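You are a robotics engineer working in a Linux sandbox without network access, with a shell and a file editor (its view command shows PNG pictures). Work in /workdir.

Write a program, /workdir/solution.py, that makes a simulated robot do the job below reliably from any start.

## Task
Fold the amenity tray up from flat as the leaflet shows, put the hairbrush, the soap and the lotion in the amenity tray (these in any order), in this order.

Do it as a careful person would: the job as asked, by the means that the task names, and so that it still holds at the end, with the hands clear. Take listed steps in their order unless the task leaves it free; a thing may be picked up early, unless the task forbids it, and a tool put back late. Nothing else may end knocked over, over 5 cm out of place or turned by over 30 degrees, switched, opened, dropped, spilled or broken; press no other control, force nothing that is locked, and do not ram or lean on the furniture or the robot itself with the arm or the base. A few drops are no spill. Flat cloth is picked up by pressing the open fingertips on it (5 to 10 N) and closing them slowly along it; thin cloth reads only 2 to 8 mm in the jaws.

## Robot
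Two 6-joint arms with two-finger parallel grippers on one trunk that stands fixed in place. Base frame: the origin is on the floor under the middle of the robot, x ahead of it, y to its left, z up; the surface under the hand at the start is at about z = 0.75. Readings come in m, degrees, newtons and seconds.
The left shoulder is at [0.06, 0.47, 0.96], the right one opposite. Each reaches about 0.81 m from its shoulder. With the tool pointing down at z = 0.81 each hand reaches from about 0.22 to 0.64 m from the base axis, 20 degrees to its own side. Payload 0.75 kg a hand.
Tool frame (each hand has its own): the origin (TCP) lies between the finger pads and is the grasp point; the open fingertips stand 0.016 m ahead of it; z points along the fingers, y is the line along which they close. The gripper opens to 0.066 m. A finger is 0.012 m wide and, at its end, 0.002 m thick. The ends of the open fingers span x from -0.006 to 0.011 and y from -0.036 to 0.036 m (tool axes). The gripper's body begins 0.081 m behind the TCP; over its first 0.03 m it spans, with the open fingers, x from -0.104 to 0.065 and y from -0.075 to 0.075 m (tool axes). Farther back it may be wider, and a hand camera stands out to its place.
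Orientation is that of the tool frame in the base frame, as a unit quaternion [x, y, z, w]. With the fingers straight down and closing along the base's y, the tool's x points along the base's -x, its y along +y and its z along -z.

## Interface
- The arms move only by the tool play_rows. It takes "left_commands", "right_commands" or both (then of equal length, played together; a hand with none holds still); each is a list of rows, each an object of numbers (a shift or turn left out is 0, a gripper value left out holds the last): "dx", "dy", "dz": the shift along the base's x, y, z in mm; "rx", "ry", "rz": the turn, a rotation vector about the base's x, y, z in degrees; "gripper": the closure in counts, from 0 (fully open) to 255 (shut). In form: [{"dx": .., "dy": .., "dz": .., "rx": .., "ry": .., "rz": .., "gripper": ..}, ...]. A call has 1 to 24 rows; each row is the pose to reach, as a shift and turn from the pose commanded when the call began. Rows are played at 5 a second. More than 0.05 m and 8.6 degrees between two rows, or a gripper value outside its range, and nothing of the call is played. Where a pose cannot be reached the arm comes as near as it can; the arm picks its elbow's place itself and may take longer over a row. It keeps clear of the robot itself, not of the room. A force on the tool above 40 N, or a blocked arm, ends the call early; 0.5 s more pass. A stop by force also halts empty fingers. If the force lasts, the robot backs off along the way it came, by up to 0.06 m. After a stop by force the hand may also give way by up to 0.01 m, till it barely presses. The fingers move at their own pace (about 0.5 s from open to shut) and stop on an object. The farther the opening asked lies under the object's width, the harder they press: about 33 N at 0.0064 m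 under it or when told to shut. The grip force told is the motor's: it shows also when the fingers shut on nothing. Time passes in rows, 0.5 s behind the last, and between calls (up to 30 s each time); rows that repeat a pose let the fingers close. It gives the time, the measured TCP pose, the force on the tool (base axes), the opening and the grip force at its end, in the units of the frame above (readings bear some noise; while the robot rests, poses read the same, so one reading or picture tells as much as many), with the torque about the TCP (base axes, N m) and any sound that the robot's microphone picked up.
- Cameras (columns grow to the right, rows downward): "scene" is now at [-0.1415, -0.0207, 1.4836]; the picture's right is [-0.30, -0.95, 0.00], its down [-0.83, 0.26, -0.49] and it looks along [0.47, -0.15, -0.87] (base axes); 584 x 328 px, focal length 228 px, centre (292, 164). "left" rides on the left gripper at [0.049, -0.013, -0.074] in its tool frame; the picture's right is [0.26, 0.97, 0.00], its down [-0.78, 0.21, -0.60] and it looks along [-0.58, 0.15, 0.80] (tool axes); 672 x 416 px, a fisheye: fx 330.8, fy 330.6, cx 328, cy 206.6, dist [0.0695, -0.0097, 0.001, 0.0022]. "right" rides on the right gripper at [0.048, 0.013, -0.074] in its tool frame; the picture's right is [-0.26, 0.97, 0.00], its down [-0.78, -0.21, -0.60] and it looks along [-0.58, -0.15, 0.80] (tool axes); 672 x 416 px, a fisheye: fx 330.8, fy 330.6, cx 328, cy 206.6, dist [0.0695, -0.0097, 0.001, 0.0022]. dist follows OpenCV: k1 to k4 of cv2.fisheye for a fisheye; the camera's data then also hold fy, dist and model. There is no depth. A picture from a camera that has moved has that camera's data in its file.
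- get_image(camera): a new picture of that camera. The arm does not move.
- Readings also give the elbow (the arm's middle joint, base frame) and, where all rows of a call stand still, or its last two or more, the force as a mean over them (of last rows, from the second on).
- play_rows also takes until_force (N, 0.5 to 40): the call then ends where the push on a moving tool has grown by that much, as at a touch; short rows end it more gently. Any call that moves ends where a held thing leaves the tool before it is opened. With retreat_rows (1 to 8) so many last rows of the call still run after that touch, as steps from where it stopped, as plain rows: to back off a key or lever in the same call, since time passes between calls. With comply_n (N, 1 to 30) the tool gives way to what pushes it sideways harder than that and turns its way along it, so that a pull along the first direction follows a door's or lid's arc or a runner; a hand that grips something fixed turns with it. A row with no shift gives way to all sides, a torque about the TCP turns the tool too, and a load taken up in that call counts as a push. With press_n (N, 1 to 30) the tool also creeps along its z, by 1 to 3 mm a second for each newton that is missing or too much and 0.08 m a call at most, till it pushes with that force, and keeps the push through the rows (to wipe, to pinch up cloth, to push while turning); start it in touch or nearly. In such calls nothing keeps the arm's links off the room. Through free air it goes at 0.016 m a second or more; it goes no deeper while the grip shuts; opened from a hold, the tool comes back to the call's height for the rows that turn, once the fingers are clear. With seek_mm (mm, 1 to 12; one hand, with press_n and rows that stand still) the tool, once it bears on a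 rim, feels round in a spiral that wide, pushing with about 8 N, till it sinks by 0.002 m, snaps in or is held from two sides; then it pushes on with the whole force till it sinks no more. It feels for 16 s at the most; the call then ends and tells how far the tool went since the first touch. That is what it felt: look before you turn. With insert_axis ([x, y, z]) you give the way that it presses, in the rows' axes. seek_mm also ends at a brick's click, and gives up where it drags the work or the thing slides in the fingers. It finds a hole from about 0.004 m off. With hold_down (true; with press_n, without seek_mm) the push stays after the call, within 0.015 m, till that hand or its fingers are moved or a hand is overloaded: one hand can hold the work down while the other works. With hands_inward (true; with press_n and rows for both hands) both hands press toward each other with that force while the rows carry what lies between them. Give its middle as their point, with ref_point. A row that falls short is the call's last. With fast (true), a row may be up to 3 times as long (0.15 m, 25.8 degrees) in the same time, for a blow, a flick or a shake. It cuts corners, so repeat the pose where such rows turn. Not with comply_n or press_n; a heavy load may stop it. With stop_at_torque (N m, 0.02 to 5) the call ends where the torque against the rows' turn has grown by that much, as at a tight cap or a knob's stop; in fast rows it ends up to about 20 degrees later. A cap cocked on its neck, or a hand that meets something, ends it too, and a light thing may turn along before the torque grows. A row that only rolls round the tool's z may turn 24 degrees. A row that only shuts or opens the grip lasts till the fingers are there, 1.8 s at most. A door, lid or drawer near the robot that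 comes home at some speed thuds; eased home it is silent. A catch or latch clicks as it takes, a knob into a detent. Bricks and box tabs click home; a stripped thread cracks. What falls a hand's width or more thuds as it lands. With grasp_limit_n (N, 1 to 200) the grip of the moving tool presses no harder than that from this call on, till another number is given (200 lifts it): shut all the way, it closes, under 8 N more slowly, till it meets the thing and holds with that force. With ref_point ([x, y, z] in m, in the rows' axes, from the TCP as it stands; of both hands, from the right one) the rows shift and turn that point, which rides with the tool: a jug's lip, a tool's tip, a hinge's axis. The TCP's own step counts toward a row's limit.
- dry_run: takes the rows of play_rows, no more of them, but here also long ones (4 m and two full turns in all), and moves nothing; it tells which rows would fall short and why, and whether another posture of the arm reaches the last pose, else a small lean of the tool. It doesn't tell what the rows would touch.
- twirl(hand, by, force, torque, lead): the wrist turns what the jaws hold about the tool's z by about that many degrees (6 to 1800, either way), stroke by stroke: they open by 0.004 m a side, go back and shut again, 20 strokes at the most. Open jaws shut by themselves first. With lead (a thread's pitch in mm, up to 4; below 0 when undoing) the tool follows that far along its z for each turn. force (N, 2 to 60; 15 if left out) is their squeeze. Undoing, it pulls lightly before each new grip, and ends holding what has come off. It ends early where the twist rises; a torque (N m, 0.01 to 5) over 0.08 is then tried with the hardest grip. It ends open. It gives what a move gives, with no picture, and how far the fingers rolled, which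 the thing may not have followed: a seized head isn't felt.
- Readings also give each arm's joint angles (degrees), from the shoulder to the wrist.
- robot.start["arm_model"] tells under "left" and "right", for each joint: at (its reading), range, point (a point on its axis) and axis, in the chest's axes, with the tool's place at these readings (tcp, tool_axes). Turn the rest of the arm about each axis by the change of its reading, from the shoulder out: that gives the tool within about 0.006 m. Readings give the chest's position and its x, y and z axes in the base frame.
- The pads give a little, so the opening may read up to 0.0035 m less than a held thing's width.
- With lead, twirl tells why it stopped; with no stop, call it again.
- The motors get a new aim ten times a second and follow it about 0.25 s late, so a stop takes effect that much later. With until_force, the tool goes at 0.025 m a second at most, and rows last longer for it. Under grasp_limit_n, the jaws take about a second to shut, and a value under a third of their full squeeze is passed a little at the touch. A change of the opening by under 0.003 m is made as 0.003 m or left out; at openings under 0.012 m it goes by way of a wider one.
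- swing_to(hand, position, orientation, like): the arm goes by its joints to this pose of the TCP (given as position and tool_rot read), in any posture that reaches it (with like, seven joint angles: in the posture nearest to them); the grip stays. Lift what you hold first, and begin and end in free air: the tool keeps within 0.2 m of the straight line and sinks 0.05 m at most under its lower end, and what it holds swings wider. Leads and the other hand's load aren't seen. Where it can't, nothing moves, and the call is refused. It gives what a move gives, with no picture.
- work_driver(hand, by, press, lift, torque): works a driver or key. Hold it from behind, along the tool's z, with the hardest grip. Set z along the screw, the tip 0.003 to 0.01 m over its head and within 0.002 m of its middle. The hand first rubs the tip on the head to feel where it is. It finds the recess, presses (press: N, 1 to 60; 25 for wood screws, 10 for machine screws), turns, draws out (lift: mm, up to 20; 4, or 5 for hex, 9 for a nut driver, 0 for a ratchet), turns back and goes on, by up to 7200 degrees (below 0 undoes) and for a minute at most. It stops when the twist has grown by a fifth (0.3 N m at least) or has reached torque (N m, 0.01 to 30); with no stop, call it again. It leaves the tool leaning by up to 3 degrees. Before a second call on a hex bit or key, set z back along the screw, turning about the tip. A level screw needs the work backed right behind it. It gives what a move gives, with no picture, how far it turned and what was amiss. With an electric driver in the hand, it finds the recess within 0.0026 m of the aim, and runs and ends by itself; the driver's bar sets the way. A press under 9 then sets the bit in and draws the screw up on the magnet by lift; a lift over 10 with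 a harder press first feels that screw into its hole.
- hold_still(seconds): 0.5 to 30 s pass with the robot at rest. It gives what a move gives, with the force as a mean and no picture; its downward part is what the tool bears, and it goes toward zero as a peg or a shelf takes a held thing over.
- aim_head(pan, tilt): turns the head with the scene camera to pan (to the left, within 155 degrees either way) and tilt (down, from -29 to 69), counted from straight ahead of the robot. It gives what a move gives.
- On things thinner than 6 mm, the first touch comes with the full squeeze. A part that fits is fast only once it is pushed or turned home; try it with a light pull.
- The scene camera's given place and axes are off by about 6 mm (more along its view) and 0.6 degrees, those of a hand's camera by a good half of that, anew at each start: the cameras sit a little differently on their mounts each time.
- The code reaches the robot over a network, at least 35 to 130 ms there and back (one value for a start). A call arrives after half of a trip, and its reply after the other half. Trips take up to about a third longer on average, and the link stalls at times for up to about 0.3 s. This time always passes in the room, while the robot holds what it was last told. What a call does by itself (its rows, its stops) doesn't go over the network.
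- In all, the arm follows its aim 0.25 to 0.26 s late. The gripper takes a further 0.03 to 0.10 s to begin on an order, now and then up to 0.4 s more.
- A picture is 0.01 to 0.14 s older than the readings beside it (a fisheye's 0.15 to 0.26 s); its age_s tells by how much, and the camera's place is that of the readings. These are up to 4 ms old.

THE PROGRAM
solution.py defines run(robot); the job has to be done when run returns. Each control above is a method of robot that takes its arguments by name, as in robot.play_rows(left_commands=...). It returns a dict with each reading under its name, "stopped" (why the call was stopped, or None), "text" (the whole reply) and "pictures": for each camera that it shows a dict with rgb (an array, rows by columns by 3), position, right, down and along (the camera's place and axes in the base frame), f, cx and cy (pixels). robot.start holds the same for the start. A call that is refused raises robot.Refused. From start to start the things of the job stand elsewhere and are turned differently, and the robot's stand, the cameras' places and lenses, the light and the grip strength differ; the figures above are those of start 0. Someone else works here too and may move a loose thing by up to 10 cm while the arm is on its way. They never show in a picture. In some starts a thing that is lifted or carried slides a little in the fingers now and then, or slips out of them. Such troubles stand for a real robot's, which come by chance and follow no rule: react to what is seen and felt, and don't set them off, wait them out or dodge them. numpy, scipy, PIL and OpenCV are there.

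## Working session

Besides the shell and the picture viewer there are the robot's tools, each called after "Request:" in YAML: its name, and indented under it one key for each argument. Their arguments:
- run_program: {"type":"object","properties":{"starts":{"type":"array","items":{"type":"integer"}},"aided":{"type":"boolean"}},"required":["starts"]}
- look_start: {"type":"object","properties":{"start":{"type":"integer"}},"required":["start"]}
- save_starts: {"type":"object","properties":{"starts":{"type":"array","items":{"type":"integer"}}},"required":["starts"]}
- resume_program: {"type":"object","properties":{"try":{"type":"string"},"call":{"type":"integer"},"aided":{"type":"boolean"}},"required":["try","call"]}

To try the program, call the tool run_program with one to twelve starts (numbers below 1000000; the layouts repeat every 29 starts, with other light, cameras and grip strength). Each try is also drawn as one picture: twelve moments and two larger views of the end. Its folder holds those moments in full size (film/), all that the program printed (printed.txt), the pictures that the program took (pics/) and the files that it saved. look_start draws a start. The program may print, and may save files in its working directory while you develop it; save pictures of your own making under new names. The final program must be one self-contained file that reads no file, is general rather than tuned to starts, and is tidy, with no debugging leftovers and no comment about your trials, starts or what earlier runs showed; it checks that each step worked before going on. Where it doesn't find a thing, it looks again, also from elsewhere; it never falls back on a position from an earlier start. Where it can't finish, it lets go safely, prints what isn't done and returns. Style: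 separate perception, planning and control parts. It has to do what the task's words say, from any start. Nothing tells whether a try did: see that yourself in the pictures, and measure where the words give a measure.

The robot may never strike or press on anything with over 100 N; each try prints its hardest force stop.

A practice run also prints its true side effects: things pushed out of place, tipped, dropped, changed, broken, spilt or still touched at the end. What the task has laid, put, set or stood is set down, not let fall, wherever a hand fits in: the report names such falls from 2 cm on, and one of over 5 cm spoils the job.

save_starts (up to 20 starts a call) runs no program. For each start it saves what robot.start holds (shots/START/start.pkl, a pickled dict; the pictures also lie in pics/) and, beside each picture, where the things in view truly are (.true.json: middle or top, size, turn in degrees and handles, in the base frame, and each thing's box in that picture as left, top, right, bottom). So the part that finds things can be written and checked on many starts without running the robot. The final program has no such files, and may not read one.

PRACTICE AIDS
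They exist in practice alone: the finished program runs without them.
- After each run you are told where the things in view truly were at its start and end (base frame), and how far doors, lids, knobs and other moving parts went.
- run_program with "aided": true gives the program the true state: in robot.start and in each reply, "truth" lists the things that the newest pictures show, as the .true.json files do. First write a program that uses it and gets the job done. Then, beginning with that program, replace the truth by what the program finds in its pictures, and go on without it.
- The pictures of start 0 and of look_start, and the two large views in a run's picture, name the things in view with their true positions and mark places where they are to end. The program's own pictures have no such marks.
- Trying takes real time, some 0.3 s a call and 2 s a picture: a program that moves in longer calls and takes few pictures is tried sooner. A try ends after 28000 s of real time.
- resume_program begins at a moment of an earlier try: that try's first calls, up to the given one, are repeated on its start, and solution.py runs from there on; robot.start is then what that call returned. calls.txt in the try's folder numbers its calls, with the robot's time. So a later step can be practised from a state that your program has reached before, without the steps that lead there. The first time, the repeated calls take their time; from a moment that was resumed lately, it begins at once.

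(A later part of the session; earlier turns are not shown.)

Request:
run_program:
  starts: [253,254,255,256,257,258,259,260,261,262,263,264]

```text
start 253: the program ran to its end; ended at 1572 s after 712 calls; force stops 0; side effects: none; picture: runs/101_start253/film.png
truly, at the start (base frame, m): amenity tray middle [0.55, 0.228, 0.751], turned 22.0 degrees; hairbrush middle [0.401, -0.139, 0.768], turned -56.0 degrees; amenity tray inside top [0.549, 0.231, 0.753], turned 22.0 degrees; soap middle [0.447, -0.059, 0.769], turned -56.0 degrees; lotion middle [0.498, -0.133, 0.795], turned -56.0 degrees; toiletries board middle [0.441, -0.112, 0.754], turned -56.0 degrees; amenity tray left back ear middle [0.408, 0.258, 0.751], turned to 0.0 degrees (shut 90.0, open 0.0); amenity tray left wall top middle [0.411, 0.171, 0.751], turned to -0.0 degrees (shut 90.0, open 0.0); amenity tray left inner wall middle [0.386, 0.161, 0.751], turned to -0.0 degrees (shut 90.0, open 0.0); amenity tray left outer wall middle [0.437, 0.182, 0.751], turned to 0.0 degrees (shut 90.0, open 0.0); amenity tray left front ear middle [0.469, 0.107, 0.751], turned to -0.0 degrees (shut 90.0, open 0.0); amenity tray back wall middle [0.519, 0.305, 0.751], turned to -0.0 degrees (shut 90.0, open 0.0); amenity tray front wall middle [0.581, 0.15, 0.751], turned to -0.0 degrees (shut 90.0, open 0.0); amenity tray right back ear middle [0.631, 0.349, 0.751], turned to -0.0 degrees (shut 90.0, open 0.0); amenity tray right outer wall middle [0.664, 0.273, 0.751], turned to 0.0 degrees (shut 90.0, open 0.0); folding leaflet middle [0.68, -0.227, 0.883], turned -89.0 degrees
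truly, at the end (base frame, m): amenity tray middle [0.421, 0.074, 0.751], turned -165.0 degrees; hairbrush middle [0.423, 0.098, 0.763], turned -166.0 degrees; amenity tray inside top [0.422, 0.071, 0.753], turned -165.0 degrees; soap middle [0.395, 0.044, 0.764], turned -75.0 degrees; lotion middle [0.462, 0.063, 0.79], turned 49.0 degrees; teaspoon middle [0.385, -0.51, 0.757], turned -82.0 degrees; coaster middle [0.385, -0.645, 0.753], turned -90.0 degrees; surface spray bottle trigger middle [0.62, -0.495, 0.93], turned to -0.0 degrees (shut 0.0, open 20.0); sponge middle [0.475, -0.63, 0.766]; surface spray bottle middle [0.65, -0.49, 0.862], turned 10.0 degrees; amenity tray front wall middle [0.406, 0.131, 0.776], turned to 90.0 degrees (shut 90.0, open 0.0)
truly, parts that move: amenity tray left back ear turns from 90 (shut) to 0 (open) degrees: 0 at the start, -58.3 to 146.1 on the way, 89.5 at the end; amenity tray left wall top turns from 90 (shut) to 0 (open) degrees: -0 at the start, -0.1 to 99.6 on the way, 89.4 at the end; amenity tray left inner wall turns from 90 (shut) to 0 (open) degrees: -0 at the start, -0.1 to 110.5 on the way, 89.7 at the end; amenity tray left outer wall turns from 90 (shut) to 0 (open) degrees: 0 at the start, -0.1 to 90.3 on the way, 89.4 at the end; amenity tray left front ear turns from 90 (shut) to 0 (open) degrees: -0 at the start, -21.3 to 139.3 on the way, 89.5 at the end; amenity tray back wall turns from 90 (shut) to 0 (open) degrees: -0 at the start, -0 to 154.4 on the way, 89.4 at the end; amenity tray front wall turns from 90 (shut) to 0 (open) degrees: -0 at the start, -0 to 145.8 on the way, 90 at the end; amenity tray right back ear turns from 90 (shut) to 0 (open) degrees: -0 at the start, -58.3 to 138.9 on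 the way, 89.5 at the end

start 254: the program ran to its end; ended at 1639 s after 817 calls; force stops 2, the hardest at 40 N; side effects: none; picture: runs/101_start254/film.png
truly, at the start (base frame, m): amenity tray middle [0.337, 0.013, 0.751], turned 85.0 degrees; hairbrush middle [0.303, -0.313, 0.768], turned -116.0 degrees; amenity tray inside top [0.333, 0.013, 0.753], turned 85.0 degrees; soap middle [0.395, -0.314, 0.769], turned -116.0 degrees; lotion middle [0.355, -0.394, 0.795], turned -116.0 degrees; amenity tray front wall middle [0.42, 0.006, 0.751], turned to -0.0 degrees (shut 90.0, open 0.0); amenity tray back wall middle [0.255, 0.02, 0.751], turned to -0.0 degrees (shut 90.0, open 0.0); amenity tray right outer wall middle [0.347, 0.135, 0.751], turned to 0.0 degrees (shut 90.0, open 0.0); amenity tray left outer wall middle [0.328, -0.109, 0.751], turned to 0.0 degrees (shut 90.0, open 0.0); amenity tray right front ear middle [0.429, 0.127, 0.751], turned to 0.0 degrees (shut 90.0, open 0.0); amenity tray right wall top middle [0.349, 0.162, 0.751], turned to -0.0 degrees (shut 90.0, open 0.0); amenity tray left front ear middle [0.409, -0.114, 0.751], turned to -0.0 degrees (shut 90.0, open 0.0); amenity tray right back ear middle [0.266, 0.14, 0.751], turned to -0.0 degrees (shut 90.0, open 0.0); amenity tray left wall top middle [0.325, -0.136, 0.751], turned to -0.0 degrees (shut 90.0, open 0.0); amenity tray left back ear middle [0.246, -0.101, 0.751], turned to 0.0 degrees (shut 90.0, open 0.0); amenity tray right inner wall middle [0.352, 0.189, 0.751], turned to -0.0 degrees (shut 90.0, open 0.0)
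truly, at the end (base frame, m): amenity tray middle [0.34, -0.009, 0.751], turned -115.0 degrees; hairbrush middle [0.309, -0.006, 0.763], turned 65.0 degrees; amenity tray inside top [0.344, -0.011, 0.753], turned -115.0 degrees; soap middle [0.378, 0.014, 0.764], turned 156.0 degrees; lotion middle [0.339, -0.053, 0.79], turned -51.0 degrees; surface spray bottle trigger middle [0.52, -0.595, 0.93], turned to -0.0 degrees (shut 0.0, open 20.0); toiletries board middle [0.346, -0.334, 0.754], turned -116.0 degrees; teaspoon middle [0.285, -0.61, 0.757], turned -82.0 degrees; surface spray bottle middle [0.55, -0.59, 0.862], turned 10.0 degrees; sponge middle [0.375, -0.73, 0.766]; coaster middle [0.285, -0.745, 0.753], turned -90.0 degrees; folding leaflet middle [0.571, -0.286, 0.883], turned -92.0 degrees; right desk drawer middle [0.416, -0.439, 0.628], slid to 0.0 (shut 0.0, open 0.36); amenity tray right wall top middle [0.299, -0.095, 0.799], turned to 91.6 degrees (shut 90.0, open 0.0); amenity tray right outer wall middle [0.298, -0.098, 0.776], turned to 89.4 degrees (shut 90.0, open 0.0)
truly, parts that move: amenity tray front wall turns from 90 (shut) to 0 (open) degrees: -0 at the start, -0 to 149.8 on the way, 89.8 at the end; amenity tray back wall turns from 90 (shut) to 0 (open) degrees: -0 at the start, -0 to 144.8 on the way, 89.4 at the end; amenity tray right outer wall turns from 90 (shut) to 0 (open) degrees: 0 at the start, -0.1 to 90.5 on the way, 89.4 at the end; amenity tray left outer wall turns from 90 (shut) to 0 (open) degrees: 0 at the start, -0.1 to 90.5 on the way, 89.4 at the end; amenity tray right front ear turns from 90 (shut) to 0 (open) degrees: 0 at the start, -41.8 to 144.8 on the way, 89.5 at the end; amenity tray right wall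 top turns from 90 (shut) to 0 (open) degrees: -0 at the start, -0.1 to 99.2 on the way, 91.6 at the end; amenity tray left front ear turns from 90 (shut) to 0 (open) degrees: -0 at the start, -41.8 to 137.4 on the way, 89.5 at the end; amenity tray right back ear turns from 90 (shut) to 0 (open) degrees: -0 at the start, -24.5 to 139.4 on the way, 89.5 at the end

start 255: the program ran to its end; ended at 1474 s after 704 calls; force stops 0; side effects: none; picture: runs/101_start255/film.png
truly, at the start (base frame, m): amenity tray middle [0.445, 0.144, 0.751], turned -90.0 degrees; hairbrush middle [0.329, -0.224, 0.768], turned -66.0 degrees; amenity tray inside top [0.449, 0.144, 0.753], turned -90.0 degrees; soap middle [0.388, -0.154, 0.769], turned -66.0 degrees; lotion middle [0.425, -0.236, 0.795], turned -66.0 degrees; amenity tray front wall middle [0.362, 0.145, 0.751], turned to -0.0 degrees (shut 90.0, open 0.0); amenity tray right front ear middle [0.363, 0.024, 0.751], turned to 0.0 degrees (shut 90.0, open 0.0); toiletries board middle [0.373, -0.205, 0.754], turned -66.0 degrees; amenity tray right outer wall middle [0.445, 0.022, 0.751], turned to 0.0 degrees (shut 90.0, open 0.0); amenity tray left front ear middle [0.364, 0.265, 0.751], turned to -0.0 degrees (shut 90.0, open 0.0); amenity tray right wall top middle [0.445, -0.005, 0.751], turned to -0.0 degrees (shut 90.0, open 0.0); amenity tray right inner wall middle [0.445, -0.032, 0.751], turned to -0.0 degrees (shut 90.0, open 0.0); amenity tray left outer wall middle [0.446, 0.267, 0.751], turned to 0.0 degrees (shut 90.0, open 0.0); amenity tray back wall middle [0.529, 0.144, 0.751], turned to -0.0 degrees (shut 90.0, open 0.0); amenity tray right back ear middle [0.527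, 0.023, 0.751], turned to -0.0 degrees (shut 90.0, open 0.0); amenity tray left wall top middle [0.446, 0.294, 0.751], turned to -0.0 degrees (shut 90.0, open 0.0)
truly, at the end (base frame, m): amenity tray middle [0.34, -0.008, 0.751], turned 43.0 degrees; hairbrush middle [0.313, 0.005, 0.763], turned -138.0 degrees; amenity tray inside top [0.338, -0.005, 0.753], turned 43.0 degrees; soap middle [0.382, 0.0, 0.764], turned 133.0 degrees; lotion middle [0.327, -0.046, 0.79], turned 125.0 degrees; surface spray bottle trigger middle [0.52, -0.595, 0.93], turned to -0.0 degrees (shut 0.0, open 20.0); teaspoon middle [0.285, -0.61, 0.757], turned -82.0 degrees; surface spray bottle middle [0.55, -0.59, 0.862], turned 10.0 degrees; sponge middle [0.375, -0.73, 0.766]; toiletries board middle [0.373, -0.205, 0.754], turned -66.0 degrees; coaster middle [0.285, -0.745, 0.753], turned -90.0 degrees; folding leaflet middle [0.595, -0.29, 0.883], turned -90.0 degrees; right desk drawer middle [0.416, -0.439, 0.628], slid to 0.0 (shut 0.0, open 0.36)
truly, parts that move: amenity tray front wall turns from 90 (shut) to 0 (open) degrees: -0 at the start, -0 to 145.3 on the way, 89.4 at the end; amenity tray right front ear turns from 90 (shut) to 0 (open) degrees: 0 at the start, -25.9 to 144.3 on the way, 89.5 at the end; amenity tray right outer wall turns from 90 (shut) to 0 (open) degrees: 0 at the start, -0.1 to 90.5 on the way, 89.4 at the end; amenity tray left front ear turns from 90 (shut) to 0 (open) degrees: -0 at the start, -25.9 to 137.4 on the way, 89.5 at the end; amenity tray right wall top turns from 90 (shut) to 0 (open) degrees: -0 at the start, -0 to 99.7 on the way, 91.6 at the end; amenity tray right inner wall turns from 90 (shut) to 0 (open) degrees: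 -0 at the start, -0 to 107.1 on the way, 87.6 at the end; amenity tray left outer wall turns from 90 (shut) to 0 (open) degrees: 0 at the start, -0.1 to 90.5 on the way, 89.4 at the end; amenity tray back wall turns from 90 (shut) to 0 (open) degrees: -0 at the start, -0 to 151.7 on the way, 90.1 at the end

start 256: the program ran to its end; ended at 1497 s after 698 calls; force stops 1, the hardest at 40 N; side effects: none; picture: runs/101_start256/film.png
truly, at the start (base frame, m): amenity tray middle [0.463, 0.127, 0.751], turned 79.0 degrees; hairbrush middle [0.379, -0.295, 0.768], turned -105.0 degrees; amenity tray inside top [0.459, 0.128, 0.753], turned 79.0 degrees; soap middle [0.47, -0.277, 0.769], turned -105.0 degrees; lotion middle [0.447, -0.364, 0.795], turned -105.0 degrees; toiletries board middle [0.426, -0.307, 0.754], turned -105.0 degrees; amenity tray back wall middle [0.381, 0.142, 0.751], turned to -0.0 degrees (shut 90.0, open 0.0); amenity tray left back ear middle [0.36, 0.024, 0.751], turned to 0.0 degrees (shut 90.0, open 0.0); folding leaflet middle [0.637, -0.375, 0.883], turned -88.0 degrees; amenity tray right back ear middle [0.405, 0.261, 0.751], turned to -0.0 degrees (shut 90.0, open 0.0); amenity tray left outer wall middle [0.44, 0.007, 0.751], turned to 0.0 degrees (shut 90.0, open 0.0); amenity tray left wall top middle [0.435, -0.02, 0.751], turned to -0.0 degrees (shut 90.0, open 0.0); amenity tray right outer wall middle [0.486, 0.247, 0.751], turned to 0.0 degrees (shut 90.0, open 0.0); amenity tray left inner wall middle [0.43, -0.047, 0.751], turned to -0.0 degrees (shut 90.0, open 0.0); amenity tray front wall middle [0.545, 0.111, 0.751], turned to -0.0 degrees (shut 90.0, open 0.0); amenity tray right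 wall top middle [0.491, 0.274, 0.751], turned to -0.0 degrees (shut 90.0, open 0.0)
truly, at the end (base frame, m): amenity tray middle [0.365, -0.028, 0.751], turned -96.0 degrees; hairbrush middle [0.336, -0.034, 0.763], turned 84.0 degrees; amenity tray inside top [0.369, -0.028, 0.753], turned -96.0 degrees; soap middle [0.391, 0.006, 0.764], turned 174.0 degrees; lotion middle [0.379, -0.072, 0.79], turned 130.0 degrees; teaspoon middle [0.335, -0.66, 0.757], turned -82.0 degrees; toiletries board middle [0.426, -0.307, 0.754], turned -105.0 degrees; surface spray bottle trigger middle [0.57, -0.645, 0.93], turned to -0.0 degrees (shut 0.0, open 20.0); folding leaflet middle [0.637, -0.375, 0.883], turned -88.0 degrees; amenity tray right wall top middle [0.356, -0.123, 0.799], turned to 90.6 degrees (shut 90.0, open 0.0); surface spray bottle middle [0.6, -0.64, 0.862], turned 10.0 degrees; coaster middle [0.335, -0.795, 0.753], turned -90.0 degrees; amenity tray right outer wall middle [0.355, -0.126, 0.776], turned to 89.4 degrees (shut 90.0, open 0.0); sponge middle [0.425, -0.78, 0.766]; amenity tray right front ear middle [0.323, -0.119, 0.774], turned to 89.5 degrees (shut 90.0, open 0.0); amenity tray right inner wall middle [0.356, -0.119, 0.776], turned to 88.5 degrees (shut 90.0, open 0.0)
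truly, parts that move: amenity tray back wall turns from 90 (shut) to 0 (open) degrees: -0 at the start, -0 to 151.5 on the way, 89.4 at the end; amenity tray left back ear turns from 90 (shut) to 0 (open) degrees: 0 at the start, -40.8 to 146.7 on the way, 89.5 at the end; amenity tray right back ear turns from 90 (shut) to 0 (open) degrees: -0 at the start, -40.8 to 137.3 on the way, 89.5 at the end; amenity tray left outer wall turns from 90 (shut) to 0 (open) degrees: 0 at the start, -0.1 to 90.5 on the way, 89.4 at the end; amenity tray left wall top turns from 90 (shut) to 0 (open) degrees: -0 at the start, -0 to 99.6 on the way, 90.6 at the end; amenity tray right outer wall turns from 90 (shut) to 0 (open) degrees: 0 at the start, -0.1 to 90.5 on the way, 89.4 at the end; amenity tray left inner wall turns from 90 (shut) to 0 (open) degrees: -0 at the start, -0 to 110.5 on the way, 88.5 at the end; amenity tray front wall turns from 90 (shut) to 0 (open) degrees: -0 at the start, -0 to 147.6 on the way, 89.9 at the end

start 257: the program ran to its end; ended at 1651 s after 764 calls; force stops 0; side effects: none; picture: runs/101_start257/film.png
truly, at the start (base frame, m): amenity tray middle [0.543, 0.23, 0.751], turned -110.0 degrees; hairbrush middle [0.422, -0.109, 0.768], turned -119.0 degrees; amenity tray inside top [0.547, 0.228, 0.753], turned -110.0 degrees; soap middle [0.514, -0.115, 0.769], turned -119.0 degrees; lotion middle [0.47, -0.193, 0.795], turned -119.0 degrees; amenity tray right front ear middle [0.425, 0.144, 0.751], turned to 0.0 degrees (shut 90.0, open 0.0); amenity tray front wall middle [0.465, 0.258, 0.751], turned to -0.0 degrees (shut 90.0, open 0.0); toiletries board middle [0.464, -0.132, 0.754], turned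 -119.0 degrees; amenity tray right outer wall middle [0.502, 0.114, 0.751], turned to 0.0 degrees (shut 90.0, open 0.0); amenity tray right wall top middle [0.492, 0.089, 0.751], turned to -0.0 degrees (shut 90.0, open 0.0); amenity tray right inner wall middle [0.483, 0.063, 0.751], turned to -0.0 degrees (shut 90.0, open 0.0); amenity tray left front ear middle [0.508, 0.371, 0.751], turned to -0.0 degrees (shut 90.0, open 0.0); amenity tray right back ear middle [0.579, 0.088, 0.751], turned to -0.0 degrees (shut 90.0, open 0.0); amenity tray back wall middle [0.622, 0.201, 0.751], turned to -0.0 degrees (shut 90.0, open 0.0); amenity tray left outer wall middle [0.585, 0.345, 0.751], turned to 0.0 degrees (shut 90.0, open 0.0); amenity tray left wall top middle [0.594, 0.37, 0.751], turned to -0.0 degrees (shut 90.0, open 0.0)
truly, at the end (base frame, m): amenity tray middle [0.427, 0.057, 0.751], turned 6.0 degrees; hairbrush middle [0.428, 0.084, 0.763], turned 7.0 degrees; amenity tray inside top [0.427, 0.061, 0.753], turned 6.0 degrees; soap middle [0.391, 0.03, 0.764], turned -83.0 degrees; lotion middle [0.468, 0.043, 0.79], turned -83.0 degrees; teaspoon middle [0.385, -0.56, 0.757], turned -82.0 degrees; surface spray bottle trigger middle [0.62, -0.545, 0.93], turned to -0.0 degrees (shut 0.0, open 20.0); coaster middle [0.385, -0.695, 0.753], turned -90.0 degrees; sponge middle [0.475, -0.68, 0.766]; surface spray bottle middle [0.65, -0.54, 0.862], turned 10.0 degrees
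truly, parts that move: amenity tray right front ear turns from 90 (shut) to 0 (open) degrees: 0 at the start, -59.7 to 144 on the way, 89.5 at the end; amenity tray front wall turns from 90 (shut) to 0 (open) degrees: -0 at the start, -0 to 154.7 on the way, 89.4 at the end; amenity tray right outer wall turns from 90 (shut) to 0 (open) degrees: 0 at the start, -0.1 to 90.5 on the way, 89.4 at the end; amenity tray right wall top turns from 90 (shut) to 0 (open) degrees: -0 at the start, -0 to 99 on the way, 90.7 at the end; amenity tray right inner wall turns from 90 (shut) to 0 (open) degrees: -0 at the start, -0 to 107 on the way, 88.4 at the end; amenity tray left front ear turns from 90 (shut) to 0 (open) degrees: -0 at the start, -59.7 to 139.8 on the way, 89.5 at the end; amenity tray right back ear turns from 90 (shut) to 0 (open) degrees: -0 at the start, -50 to 139.2 on the way, 89.5 at the end; amenity tray back wall turns from 90 (shut) to 0 (open) degrees: -0 at the start, -0 to 152.1 on the way, 90.1 at the end

start 258: the program ran to its end; ended at 1671 s after 772 calls; force stops 2, the hardest at 40 N; side effects: none; picture: runs/101_start258/film.png
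truly, at the start (base frame, m): amenity tray middle [0.353, 0.073, 0.751], turned 38.0 degrees; hairbrush middle [0.298, -0.278, 0.768], turned -175.0 degrees; amenity tray inside top [0.351, 0.076, 0.753], turned 38.0 degrees; soap middle [0.346, -0.357, 0.769], turned -175.0 degrees; lotion middle [0.256, -0.366, 0.795], turned -175.0 degrees; folding leaflet middle [0.511, -0.376, 0.883], turned -91.0 degrees; amenity tray front wall middle [0.404, 0.007, 0.751], turned to -0.0 degrees (shut 90.0, open 0.0); amenity tray left outer wall middle [0.256, -0.002, 0.751], turned to 0.0 degrees (shut 90.0, open 0.0); amenity tray left front ear middle [0.307, -0.065, 0.751], turned to -0.0 degrees (shut 90.0, open 0.0); amenity tray left wall top middle [0.234, -0.019, 0.751], turned to -0.0 degrees (shut 90.0, open 0.0); amenity tray back wall middle [0.302, 0.139, 0.751], turned to -0.0 degrees (shut 90.0, open 0.0); amenity tray left back ear middle [0.208, 0.064, 0.751], turned to 0.0 degrees (shut 90.0, open 0.0); amenity tray left inner wall middle [0.213, -0.035, 0.751], turned to -0.0 degrees (shut 90.0, open 0.0); amenity tray right front ear middle [0.498, 0.082, 0.751], turned to 0.0 degrees (shut 90.0, open 0.0); amenity tray right outer wall middle [0.45, 0.148, 0.751], turned to 0.0 degrees (shut 90.0, open 0.0); toiletries board middle [0.303, -0.326, 0.754], turned -175.0 degrees
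truly, at the end (base frame, m): amenity tray middle [0.338, -0.013, 0.751], turned -115.0 degrees; hairbrush middle [0.308, -0.01, 0.763], turned 65.0 degrees; amenity tray inside top [0.342, -0.015, 0.753], turned -115.0 degrees; soap middle [0.377, 0.008, 0.764], turned 155.0 degrees; lotion middle [0.338, -0.057, 0.79], turned -139.0 degrees; surface spray bottle trigger middle [0.47, -0.645, 0.93], turned to -0.0 degrees (shut 0.0, open 20.0); toiletries board middle [0.303, -0.326, 0.754], turned -175.0 degrees; folding leaflet middle [0.511, -0.376, 0.883], turned -91.0 degrees; teaspoon middle [0.235, -0.66, 0.757], turned -82.0 degrees; surface spray bottle middle [0.5, -0.64, 0.862], turned 10.0 degrees; sponge middle [0.325, -0.78, 0.766]; right desk drawer middle [0.366, -0.489, 0.628], slid to 0.0 (shut 0.0, open 0.36); coaster middle [0.235, -0.795, 0.753], turned -90.0 degrees; amenity tray right wall top middle [0.298, -0.099, 0.799], turned to 91.7 degrees (shut 90.0, open 0.0); amenity tray right outer wall middle [0.296, -0.102, 0.776], turned to 89.4 degrees (shut 90.0, open 0.0)
truly, parts that move: amenity tray front wall turns from 90 (shut) to 0 (open) degrees: -0 at the start, -0 to 150.4 on the way, 89.8 at the end; amenity tray left outer wall turns from 90 (shut) to 0 (open) degrees: 0 at the start, -0.2 to 90.5 on the way, 89.4 at the end; amenity tray left front ear turns from 90 (shut) to 0 (open) degrees: -0 at the start, -35.6 to 138 on the way, 89.5 at the end; amenity tray left wall top turns from 90 (shut) to 0 (open) degrees: -0 at the start, -0 to 99.7 on the way, 91.7 at the end; amenity tray back wall turns from 90 (shut) to 0 (open) degrees: -0 at the start, -0 to 148.7 on the way, 89.4 at the end; amenity tray left back ear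 turns from 90 (shut) to 0 (open) degrees: 0 at the start, -28.6 to 144.2 on the way, 89.5 at the end; amenity tray left inner wall turns from 90 (shut) to 0 (open) degrees: -0 at the start, -0 to 108.2 on the way, 87.5 at the end; amenity tray right front ear turns from 90 (shut) to 0 (open) degrees: 0 at the start, -35.6 to 145.1 on the way, 89.5 at the end

start 259: the program ran to its end; ended at 1459 s after 692 calls; force stops 0; side effects: none; picture: runs/101_start259/film.png
truly, at the start (base frame, m): amenity tray middle [0.31, 0.128, 0.751], turned 117.0 degrees; hairbrush middle [0.346, -0.247, 0.768], turned 75.0 degrees; amenity tray inside top [0.307, 0.126, 0.753], turned 117.0 degrees; soap middle [0.255, -0.264, 0.769], turned 75.0 degrees; lotion middle [0.279, -0.177, 0.795], turned 75.0 degrees; amenity tray back wall middle [0.236, 0.09, 0.751], turned to -0.0 degrees (shut 90.0, open 0.0); toiletries board middle [0.299, -0.234, 0.754], turned 75.0 degrees; amenity tray left back ear middle [0.292, -0.017, 0.751], turned to 0.0 degrees (shut 90.0, open 0.0); folding leaflet middle [0.519, -0.264, 0.883], turned -88.0 degrees; amenity tray left outer wall middle [0.366, 0.018, 0.751], turned to 0.0 degrees (shut 90.0, open 0.0); amenity tray left wall top middle [0.378, -0.006, 0.751], turned to -0.0 degrees (shut 90.0, open 0.0); amenity tray front wall middle [0.385, 0.165, 0.751], turned to -0.0 degrees (shut 90.0, open 0.0); amenity tray left inner wall middle [0.39, -0.03, 0.751], turned to -0.0 degrees (shut 90.0, open 0.0); amenity tray left front ear middle [0.438, 0.057, 0.751], turned to -0.0 degrees (shut 90.0, open 0.0); amenity tray right back ear middle [0.183, 0.199, 0.751], turned to -0.0 degrees (shut 90.0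, open 0.0); amenity tray right outer wall middle [0.255, 0.237, 0.751], turned to 0.0 degrees (shut 90.0, open 0.0)
truly, at the end (base frame, m): amenity tray middle [0.342, -0.012, 0.751], turned -107.0 degrees; hairbrush middle [0.312, -0.016, 0.763], turned -107.0 degrees; amenity tray inside top [0.346, -0.013, 0.753], turned -107.0 degrees; soap middle [0.373, 0.014, 0.764], turned 163.0 degrees; lotion middle [0.351, -0.049, 0.79], turned -94.0 degrees; surface spray bottle trigger middle [0.47, -0.545, 0.93], turned to -0.0 degrees (shut 0.0, open 20.0); teaspoon middle [0.235, -0.56, 0.757], turned -82.0 degrees; surface spray bottle middle [0.5, -0.54, 0.862], turned 10.0 degrees; sponge middle [0.325, -0.68, 0.766]; coaster middle [0.235, -0.695, 0.753], turned -90.0 degrees; toiletries board middle [0.299, -0.234, 0.754], turned 75.0 degrees; folding leaflet middle [0.519, -0.264, 0.883], turned -88.0 degrees; kettle cord middle [0.531, -0.648, 0.762]; kettle plug middle [0.508, -0.702, 0.783], turned -90.0 degrees; right desk drawer middle [0.366, -0.389, 0.628], slid to 0.0 (shut 0.0, open 0.36); amenity tray right wall top middle [0.314, -0.103, 0.799], turned to 91.5 degrees (shut 90.0, open 0.0)
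truly, parts that move: amenity tray back wall turns from 90 (shut) to 0 (open) degrees: -0 at the start, -0 to 146.3 on the way, 89.4 at the end; amenity tray left back ear turns from 90 (shut) to 0 (open) degrees: 0 at the start, -22.9 to 142.1 on the way, 89.5 at the end; amenity tray left outer wall turns from 90 (shut) to 0 (open) degrees: 0 at the start, -0.1 to 90.4 on the way, 89.4 at the end; amenity tray left wall top turns from 90 (shut) to 0 (open) degrees: -0 at the start, -0 to 99.2 on the way, 91.5 at the end; amenity tray front wall turns from 90 (shut) to 0 (open) degrees: -0 at the start, -0 to 148.8 on the way, 89.9 at the end; amenity tray left inner wall turns from 90 (shut) to 0 (open) degrees: -0 at the start, -0 to 108.5 on the way, 87.6 at the end; amenity tray left front ear turns from 90 (shut) to 0 (open) degrees: -0 at the start, -37.6 to 135.6 on the way, 89.5 at the end; amenity tray right back ear turns from 90 (shut) to 0 (open) degrees: -0 at the start, -22.9 to 137.6 on the way, 89.5 at the end

start 260: the program ran to its end; ended at 1382 s after 657 calls; force stops 0; side effects: none; picture: runs/101_start260/film.png
truly, at the start (base frame, m): amenity tray middle [0.442, 0.222, 0.751], turned 82.0 degrees; hairbrush middle [0.387, -0.279, 0.768], turned -25.0 degrees; amenity tray inside top [0.438, 0.222, 0.753], turned 82.0 degrees; soap middle [0.386, -0.187, 0.769], turned -25.0 degrees; lotion middle [0.467, -0.225, 0.795], turned -25.0 degrees; amenity tray right outer wall middle [0.46, 0.343, 0.751], turned to 0.0 degrees (shut 90.0, open 0.0); amenity tray right wall top middle [0.464, 0.37, 0.751], turned to -0.0 degrees (shut 90.0, open 0.0); amenity tray right front ear middle [0.54, 0.329, 0.751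], turned to 0.0 degrees (shut 90.0, open 0.0); amenity tray right inner wall middle [0.468, 0.396, 0.751], turned to -0.0 degrees (shut 90.0, open 0.0); amenity tray right back ear middle [0.379, 0.353, 0.751], turned to -0.0 degrees (shut 90.0, open 0.0); amenity tray front wall middle [0.524, 0.209, 0.751], turned to -0.0 degrees (shut 90.0, open 0.0); amenity tray back wall middle [0.359, 0.234, 0.751], turned to -0.0 degrees (shut 90.0, open 0.0); toiletries board middle [0.407, -0.235, 0.754], turned -25.0 degrees; amenity tray left inner wall middle [0.416, 0.047, 0.751], turned to -0.0 degrees (shut 90.0, open 0.0); amenity tray left outer wall middle [0.424, 0.1, 0.751], turned to 0.0 degrees (shut 90.0, open 0.0); amenity tray left wall top middle [0.42, 0.073, 0.751], turned to -0.0 degrees (shut 90.0, open 0.0)
truly, at the end (base frame, m): amenity tray middle [0.363, -0.008, 0.751], turned -90.0 degrees; hairbrush middle [0.334, -0.016, 0.763], turned -90.0 degrees; amenity tray inside top [0.367, -0.008, 0.753], turned -90.0 degrees; soap middle [0.386, 0.027, 0.764], turned 0.0 degrees; lotion middle [0.382, -0.05, 0.79], turned -146.0 degrees; teaspoon middle [0.335, -0.56, 0.757], turned -82.0 degrees; surface spray bottle trigger middle [0.57, -0.545, 0.93], turned to -0.0 degrees (shut 0.0, open 20.0); coaster middle [0.335, -0.695, 0.753], turned -90.0 degrees; sponge middle [0.425, -0.68, 0.766]; toiletries board middle [0.407, -0.235, 0.754], turned -25.0 degrees; surface spray bottle middle [0.6, -0.54, 0.862], turned 10.0 degrees; amenity tray right wall top middle [0.363, -0.103, 0.8], turned to 90.4 degrees (shut 90.0, open 0.0)
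truly, parts that move: amenity tray right outer wall turns from 90 (shut) to 0 (open) degrees: 0 at the start, -0.2 to 90.5 on the way, 89.4 at the end; amenity tray right wall top turns from 90 (shut) to 0 (open) degrees: -0 at the start, -0 to 98.8 on the way, 90.4 at the end; amenity tray right front ear turns from 90 (shut) to 0 (open) degrees: 0 at the start, -64.6 to 145.6 on the way, 89.5 at the end; amenity tray right inner wall turns from 90 (shut) to 0 (open) degrees: -0 at the start, -0 to 108.3 on the way, 88.7 at the end; amenity tray right back ear turns from 90 (shut) to 0 (open) degrees: -0 at the start, -28.4 to 139.3 on the way, 89.5 at the end; amenity tray front wall turns from 90 (shut) to 0 (open) degrees: -0 at the start, -0 to 156.4 on the way, 89.8 at the end; amenity tray back wall turns from 90 (shut) to 0 (open) degrees: -0 at the start, -0 to 148.6 on the way, 89.4 at the end; amenity tray left inner wall turns from 90 (shut) to 0 (open) degrees: -0 at the start, -0 to 105.8 on the way, 88.6 at the end

start 261: the program ran to its end; ended at 1476 s after 682 calls; force stops 0; side effects: none; picture: runs/101_start261/film.png
truly, at the start (base frame, m): amenity tray middle [0.47, 0.234, 0.751], turned -136.0 degrees; hairbrush middle [0.452, -0.266, 0.768], turned 112.0 degrees; amenity tray inside top [0.473, 0.231, 0.753], turned -136.0 degrees; soap middle [0.39, -0.333, 0.769], turned 112.0 degrees; lotion middle [0.357, -0.25, 0.795], turned 112.0 degrees; amenity tray right inner wall middle [0.344, 0.11, 0.751], turned to -0.0 degrees (shut 90.0, open 0.0); amenity tray right wall top middle [0.363, 0.129, 0.751], turned to -0.0 degrees (shut 90.0, open 0.0); amenity tray right front ear middle [0.327, 0.208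, 0.751], turned to 0.0 degrees (shut 90.0, open 0.0); amenity tray right outer wall middle [0.382, 0.148, 0.751], turned to 0.0 degrees (shut 90.0, open 0.0); amenity tray right back ear middle [0.441, 0.091, 0.751], turned to -0.0 degrees (shut 90.0, open 0.0); amenity tray front wall middle [0.412, 0.293, 0.751], turned to -0.0 degrees (shut 90.0, open 0.0); toiletries board middle [0.408, -0.283, 0.754], turned 112.0 degrees; amenity tray back wall middle [0.528, 0.174, 0.751], turned to -0.0 degrees (shut 90.0, open 0.0); folding leaflet middle [0.635, -0.217, 0.883], turned -89.0 degrees; amenity tray left front ear middle [0.499, 0.377, 0.751], turned to -0.0 degrees (shut 90.0, open 0.0); amenity tray left outer wall middle [0.558, 0.319, 0.751], turned to 0.0 degrees (shut 90.0, open 0.0)
truly, at the end (base frame, m): amenity tray middle [0.369, -0.041, 0.751], turned 85.0 degrees; hairbrush middle [0.341, -0.048, 0.763], turned -96.0 degrees; amenity tray inside top [0.365, -0.04, 0.753], turned 85.0 degrees; soap middle [0.395, -0.006, 0.764], turned 175.0 degrees; lotion middle [0.385, -0.085, 0.79], turned -15.0 degrees; teaspoon middle [0.335, -0.56, 0.757], turned -82.0 degrees; surface spray bottle trigger middle [0.57, -0.545, 0.93], turned to -0.0 degrees (shut 0.0, open 20.0); coaster middle [0.335, -0.695, 0.753], turned -90.0 degrees; toiletries board middle [0.408, -0.283, 0.754], turned 112.0 degrees; sponge middle [0.425, -0.68, 0.766]; surface spray bottle middle [0.6, -0.54, 0.862], turned 10.0 degrees; amenity tray left wall top middle [0.36, -0.136, 0.799], turned to 91.1 degrees (shut 90.0, open 0.0); amenity tray left outer wall middle [0.36, -0.139, 0.776], turned to 89.4 degrees (shut 90.0, open 0.0); amenity tray left back ear middle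 [0.327, -0.132, 0.774], turned to 89.5 degrees (shut 90.0, open 0.0); amenity tray left inner wall middle [0.36, -0.132, 0.776], turned to 88.0 degrees (shut 90.0, open 0.0)
truly, parts that move: amenity tray right inner wall turns from 90 (shut) to 0 (open) degrees: -0 at the start, -0 to 107.9 on the way, 87.7 at the end; amenity tray right wall top turns from 90 (shut) to 0 (open) degrees: -0 at the start, -0 to 99.8 on the way, 91.4 at the end; amenity tray right front ear turns from 90 (shut) to 0 (open) degrees: 0 at the start, -25.3 to 143.7 on the way, 89.5 at the end; amenity tray right outer wall turns from 90 (shut) to 0 (open) degrees: 0 at the start, -0.1 to 90.5 on the way, 89.4 at the end; amenity tray right back ear turns from 90 (shut) to 0 (open) degrees: -0 at the start, -26.2 to 138.3 on the way, 89.5 at the end; amenity tray front wall turns from 90 (shut) to 0 (open) degrees: -0 at the start, -0 to 147.2 on the way, 89.4 at the end; amenity tray back wall turns from 90 (shut) to 0 (open) degrees: -0 at the start, -0 to 147.5 on the way, 89.8 at the end; amenity tray left front ear turns from 90 (shut) to 0 (open) degrees: -0 at the start, -25.3 to 138.5 on the way, 89.5 at the end

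start 262: the program ran to its end; ended at 1553 s after 738 calls; force stops 0; side effects: none; picture: runs/101_start262/film.png
truly, at the start (base frame, m): amenity tray middle [0.473, 0.091, 0.751], turned 79.0 degrees; hairbrush middle [0.391, -0.389, 0.768], turned -4.0 degrees; amenity tray inside top [0.469, 0.092, 0.753], turned 79.0 degrees; soap middle [0.357, -0.303, 0.769], turned -4.0 degrees; lotion middle [0.447, -0.31, 0.795], turned -4.0 degrees; amenity tray left back ear middle [0.369, -0.011, 0.751], turned to 0.0 degrees (shut 90.0, open 0.0); amenity tray back wall middle [0.391, 0.108, 0.751], turned to -0.0 degrees (shut 90.0, open 0.0); amenity tray left outer wall middle [0.449, -0.029, 0.751], turned to 0.0 degrees (shut 90.0, open 0.0); amenity tray left wall top middle [0.443, -0.056, 0.751], turned to -0.0 degrees (shut 90.0, open 0.0); amenity tray left inner wall middle [0.438, -0.082, 0.751], turned to -0.0 degrees (shut 90.0, open 0.0); amenity tray right back ear middle [0.416, 0.226, 0.751], turned to -0.0 degrees (shut 90.0, open 0.0); amenity tray left front ear middle [0.529, -0.043, 0.751], turned to -0.0 degrees (shut 90.0, open 0.0); amenity tray front wall middle [0.554, 0.075, 0.751], turned to -0.0 degrees (shut 90.0, open 0.0); amenity tray right outer wall middle [0.497, 0.212, 0.751], turned to 0.0 degrees (shut 90.0, open 0.0); amenity tray right wall top middle [0.502, 0.238, 0.751], turned to -0.0 degrees (shut 90.0, open 0.0); toiletries board middle [0.394, -0.341, 0.754], turned -4.0 degrees
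truly, at the end (base frame, m): amenity tray middle [0.365, -0.024, 0.751], turned -100.0 degrees; hairbrush middle [0.336, -0.03, 0.763], turned -100.0 degrees; amenity tray inside top [0.369, -0.025, 0.753], turned -100.0 degrees; soap middle [0.396, 0.009, 0.764], turned -10.0 degrees; lotion middle [0.373, -0.076, 0.79], turned -135.0 degrees; toiletries board middle [0.394, -0.341, 0.754], turned -4.0 degrees; teaspoon middle [0.335, -0.71, 0.757], turned -82.0 degrees; surface spray bottle trigger middle [0.57, -0.695, 0.93], turned to -0.0 degrees (shut 0.0, open 20.0); folding leaflet middle [0.631, -0.361, 0.883], turned -92.0 degrees; amenity tray right wall top middle [0.348, -0.118, 0.8], turned to 90.5 degrees (shut 90.0, open 0.0); amenity tray right outer wall middle [0.347, -0.121, 0.776], turned to 89.4 degrees (shut 90.0, open 0.0); amenity tray right front ear middle [0.315, -0.112, 0.774], turned to 89.5 degrees (shut 90.0, open 0.0); amenity tray right inner wall middle [0.348, -0.114, 0.776], turned to 88.6 degrees (shut 90.0, open 0.0); surface spray bottle middle [0.6, -0.69, 0.862], turned 10.0 degrees; right desk drawer middle [0.466, -0.539, 0.628], slid to 0.0 (shut 0.0, open 0.36)
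truly, parts that move: amenity tray left back ear turns from 90 (shut) to 0 (open) degrees: 0 at the start, -71.2 to 141.3 on the way, 89.5 at the end; amenity tray back wall turns from 90 (shut) to 0 (open) degrees: -0 at the start, -0 to 158.4 on the way, 89.4 at the end; amenity tray left outer wall turns from 90 (shut) to 0 (open) degrees: 0 at the start, -0.1 to 90.3 on the way, 89.4 at the end; amenity tray left wall top turns from 90 (shut) to 0 (open) degrees: -0 at the start, -0 to 99.5 on the way, 91.5 at the end; amenity tray left inner wall turns from 90 (shut) to 0 (open) degrees: -0 at the start, -0.1 to 107 on the way, 87.6 at the end; amenity tray right back ear turns from 90 (shut) to 0 (open) degrees: -0 at the start, -71.2 to 137.8 on the way, 89.5 at the end; amenity tray left front ear turns from 90 (shut) to 0 (open) degrees: -0 at the start, -56.5 to 136.8 on the way, 89.5 at the end; amenity tray front wall turns from 90 (shut) to 0 (open) degrees: -0 at the start, -0 to 153.1 on the way, 89.8 at the end

start 263: the program ran to its end; ended at 1536 s after 752 calls; force stops 0; side effects: none; picture: runs/101_start263/film.png
truly, at the start (base frame, m): amenity tray middle [0.399, 0.109, 0.751], turned -56.0 degrees; hairbrush middle [0.379, -0.281, 0.768], turned 90.0 degrees; amenity tray inside top [0.402, 0.112, 0.753], turned -56.0 degrees; soap middle [0.296, -0.321, 0.769], turned 90.0 degrees; lotion middle [0.296, -0.231, 0.795], turned 90.0 degrees; amenity tray front wall middle [0.33, 0.063, 0.751], turned to -0.0 degrees (shut 90.0, open 0.0); toiletries board middle [0.331, -0.281, 0.754], turned 90.0 degrees; amenity tray left front ear middle [0.264, 0.165, 0.751], turned to -0.0 degrees (shut 90.0, open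 0.0); amenity tray right front ear middle [0.398, -0.036, 0.751], turned to 0.0 degrees (shut 90.0, open 0.0); folding leaflet middle [0.545, -0.34, 0.883], turned -90.0 degrees; amenity tray left outer wall middle [0.331, 0.211, 0.751], turned to 0.0 degrees (shut 90.0, open 0.0); amenity tray right outer wall middle [0.467, 0.007, 0.751], turned to 0.0 degrees (shut 90.0, open 0.0); amenity tray back wall middle [0.468, 0.155, 0.751], turned to -0.0 degrees (shut 90.0, open 0.0); amenity tray left wall top middle [0.316, 0.234, 0.751], turned to -0.0 degrees (shut 90.0, open 0.0); amenity tray right wall top middle [0.482, -0.016, 0.751], turned to -0.0 degrees (shut 90.0, open 0.0); amenity tray left inner wall middle [0.301, 0.257, 0.751], turned to -0.0 degrees (shut 90.0, open 0.0)
truly, at the end (base frame, m): amenity tray middle [0.337, -0.01, 0.751], turned 66.0 degrees; hairbrush middle [0.306, -0.009, 0.763], turned -113.0 degrees; amenity tray inside top [0.333, -0.009, 0.753], turned 66.0 degrees; soap middle [0.372, 0.015, 0.764], turned -24.0 degrees; lotion middle [0.337, -0.054, 0.79], turned 96.0 degrees; surface spray bottle trigger middle [0.47, -0.645, 0.93], turned to -0.0 degrees (shut 0.0, open 20.0); toiletries board middle [0.331, -0.281, 0.754], turned 90.0 degrees; teaspoon middle [0.235, -0.66, 0.757], turned -82.0 degrees; surface spray bottle middle [0.5, -0.64, 0.862], turned 10.0 degrees; folding leaflet middle [0.545, -0.34, 0.883], turned -90.0 degrees; sponge middle [0.325, -0.78, 0.766]; right desk drawer middle [0.366, -0.489, 0.628], slid to 0.0 (shut 0.0, open 0.36); coaster middle [0.235, -0.795, 0.753], turned -90.0 degrees; amenity tray left wall top middle [0.299, -0.098, 0.799], turned to 91.2 degrees (shut 90.0, open 0.0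); amenity tray left outer wall middle [0.297, -0.101, 0.776], turned to 89.4 degrees (shut 90.0, open 0.0)
truly, parts that move: amenity tray front wall turns from 90 (shut) to 0 (open) degrees: -0 at the start, -0 to 144.4 on the way, 89.4 at the end; amenity tray left front ear turns from 90 (shut) to 0 (open) degrees: -0 at the start, -17.8 to 137.6 on the way, 89.5 at the end; amenity tray right front ear turns from 90 (shut) to 0 (open) degrees: 0 at the start, -17.8 to 145.6 on the way, 89.5 at the end; amenity tray left outer wall turns from 90 (shut) to 0 (open) degrees: 0 at the start, -0.1 to 90.5 on the way, 89.4 at the end; amenity tray right outer wall turns from 90 (shut) to 0 (open) degrees: 0 at the start, -0.1 to 90.5 on the way, 89.4 at the end; amenity tray back wall turns from 90 (shut) to 0 (open) degrees: -0 at the start, -0 to 145.5 on the way, 90 at the end; amenity tray left wall top turns from 90 (shut) to 0 (open) degrees: -0 at the start, -0 to 98 on the way, 91.2 at the end; amenity tray right wall top turns from 90 (shut) to 0 (open) degrees: -0 at the start, -0 to 99.7 on the way, 89.8 at the end

start 264: the program ran to its end; ended at 1541 s after 704 calls; force stops 0; side effects: none; picture: runs/101_start264/film.png
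truly, at the start (base frame, m): amenity tray middle [0.457, 0.166, 0.751], turned 156.0 degrees; hairbrush middle [0.37, -0.226, 0.768], turned -114.0 degrees; amenity tray inside top [0.456, 0.162, 0.753], turned 156.0 degrees; soap middle [0.463, -0.223, 0.769], turned -114.0 degrees; lotion middle [0.426, -0.305, 0.795], turned -114.0 degrees; toiletries board middle [0.414, -0.245, 0.754], turned -114.0 degrees; amenity tray right back ear middle [0.314, 0.141, 0.751], turned to -0.0 degrees (shut 90.0, open 0.0); amenity tray back wall middle [0.423, 0.09, 0.751], turned to -0.0 degrees (shut 90.0, open 0.0); amenity tray right wall top middle [0.321, 0.227, 0.751], turned to -0.0 degrees (shut 90.0, open 0.0); amenity tray right inner wall middle [0.296, 0.238, 0.751], turned to -0.0 degrees (shut 90.0, open 0.0); amenity tray right outer wall middle [0.346, 0.216, 0.751], turned to 0.0 degrees (shut 90.0, open 0.0); amenity tray left back ear middle [0.534, 0.042, 0.751], turned to 0.0 degrees (shut 90.0, open 0.0); folding leaflet middle [0.645, -0.24, 0.883], turned -90.0 degrees; amenity tray right front ear middle [0.381, 0.29, 0.751], turned to 0.0 degrees (shut 90.0, open 0.0); amenity tray front wall middle [0.491, 0.242, 0.751], turned to -0.0 degrees (shut 90.0, open 0.0); amenity tray left outer wall middle [0.569, 0.116, 0.751], turned to 0.0 degrees (shut 90.0, open 0.0)
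truly, at the end (base frame, m): amenity tray middle [0.36, -0.023, 0.751], turned -78.0 degrees; hairbrush middle [0.333, -0.038, 0.763], turned 102.0 degrees; amenity tray inside top [0.364, -0.022, 0.753], turned -78.0 degrees; soap middle [0.376, 0.02, 0.764], turned -168.0 degrees; lotion middle [0.387, -0.061, 0.79], turned 138.0 degrees; teaspoon middle [0.335, -0.56, 0.757], turned -82.0 degrees; surface spray bottle trigger middle [0.57, -0.545, 0.93], turned to -0.0 degrees (shut 0.0, open 20.0); coaster middle [0.335, -0.695, 0.753], turned -90.0 degrees; sponge middle [0.425, -0.68, 0.766]; toiletries board middle [0.414, -0.245, 0.754], turned -114.0 degrees; surface spray bottle middle [0.6, -0.54, 0.862], turned 10.0 degrees; amenity tray right wall top middle [0.38, -0.116, 0.8], turned to 90.5 degrees (shut 90.0, open 0.0); amenity tray right front ear middle [0.347, -0.123, 0.774], turned to 89.5 degrees (shut 90.0, open 0.0); amenity tray right outer wall middle [0.38, -0.119, 0.776], turned to 89.4 degrees (shut 90.0, open 0.0); amenity tray right inner wall middle [0.379, -0.112, 0.776], turned to 88.6 degrees (shut 90.0, open 0.0)
truly, parts that move: amenity tray right back ear turns from 90 (shut) to 0 (open) degrees: -0 at the start, -51.9 to 138.8 on the way, 89.5 at the end; amenity tray back wall turns from 90 (shut) to 0 (open) degrees: -0 at the start, -0 to 152.6 on the way, 89.4 at the end; amenity tray right wall top turns from 90 (shut) to 0 (open) degrees: -0 at the start, -0 to 99 on the way, 90.5 at the end; amenity tray right inner wall turns from 90 (shut) to 0 (open) degrees: -0 at the start, -0 to 108 on the way, 88.6 at the end; amenity tray right outer wall turns from 90 (shut) to 0 (open) degrees: 0 at the start, -0.1 to 90.5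 on the way, 89.4 at the end; amenity tray left back ear turns from 90 (shut) to 0 (open) degrees: 0 at the start, -51.9 to 143.9 on the way, 89.5 at the end; amenity tray right front ear turns from 90 (shut) to 0 (open) degrees: 0 at the start, -70 to 146.2 on the way, 89.5 at the end; amenity tray front wall turns from 90 (shut) to 0 (open) degrees: -0 at the start, -0 to 158 on the way, 89.8 at the end
```

```bash
cd /workdir; cmp solution.py solution_v101.py && echo same; wc -l solution.py; ls runs | grep '^101' ; ls runs/101_start254; grep -nE "open\(|pickle|imwrite|truth|\.true|start ?[0-9]+|TODO|debug" solution.py | head -20
```

```text
same
2426 solution.py
101_start253
101_start254
101_start255
101_start256
101_start257
101_start258
101_start259
101_start260
101_start261
101_start262
101_start263
101_start264
calls.txt
film
film.png
pics
printed.txt
solution.py
```

```bash
cd /workdir; for d in runs/101_start*; do echo "== $d"; head -c 900 $d/printed.txt; echo; done
```

```text
== runs/101_start253

== runs/101_start254

== runs/101_start255

== runs/101_start256

== runs/101_start257

== runs/101_start258

== runs/101_start259

== runs/101_start260

== runs/101_start261

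== runs/101_start262

== runs/101_start263

== runs/101_start264
```

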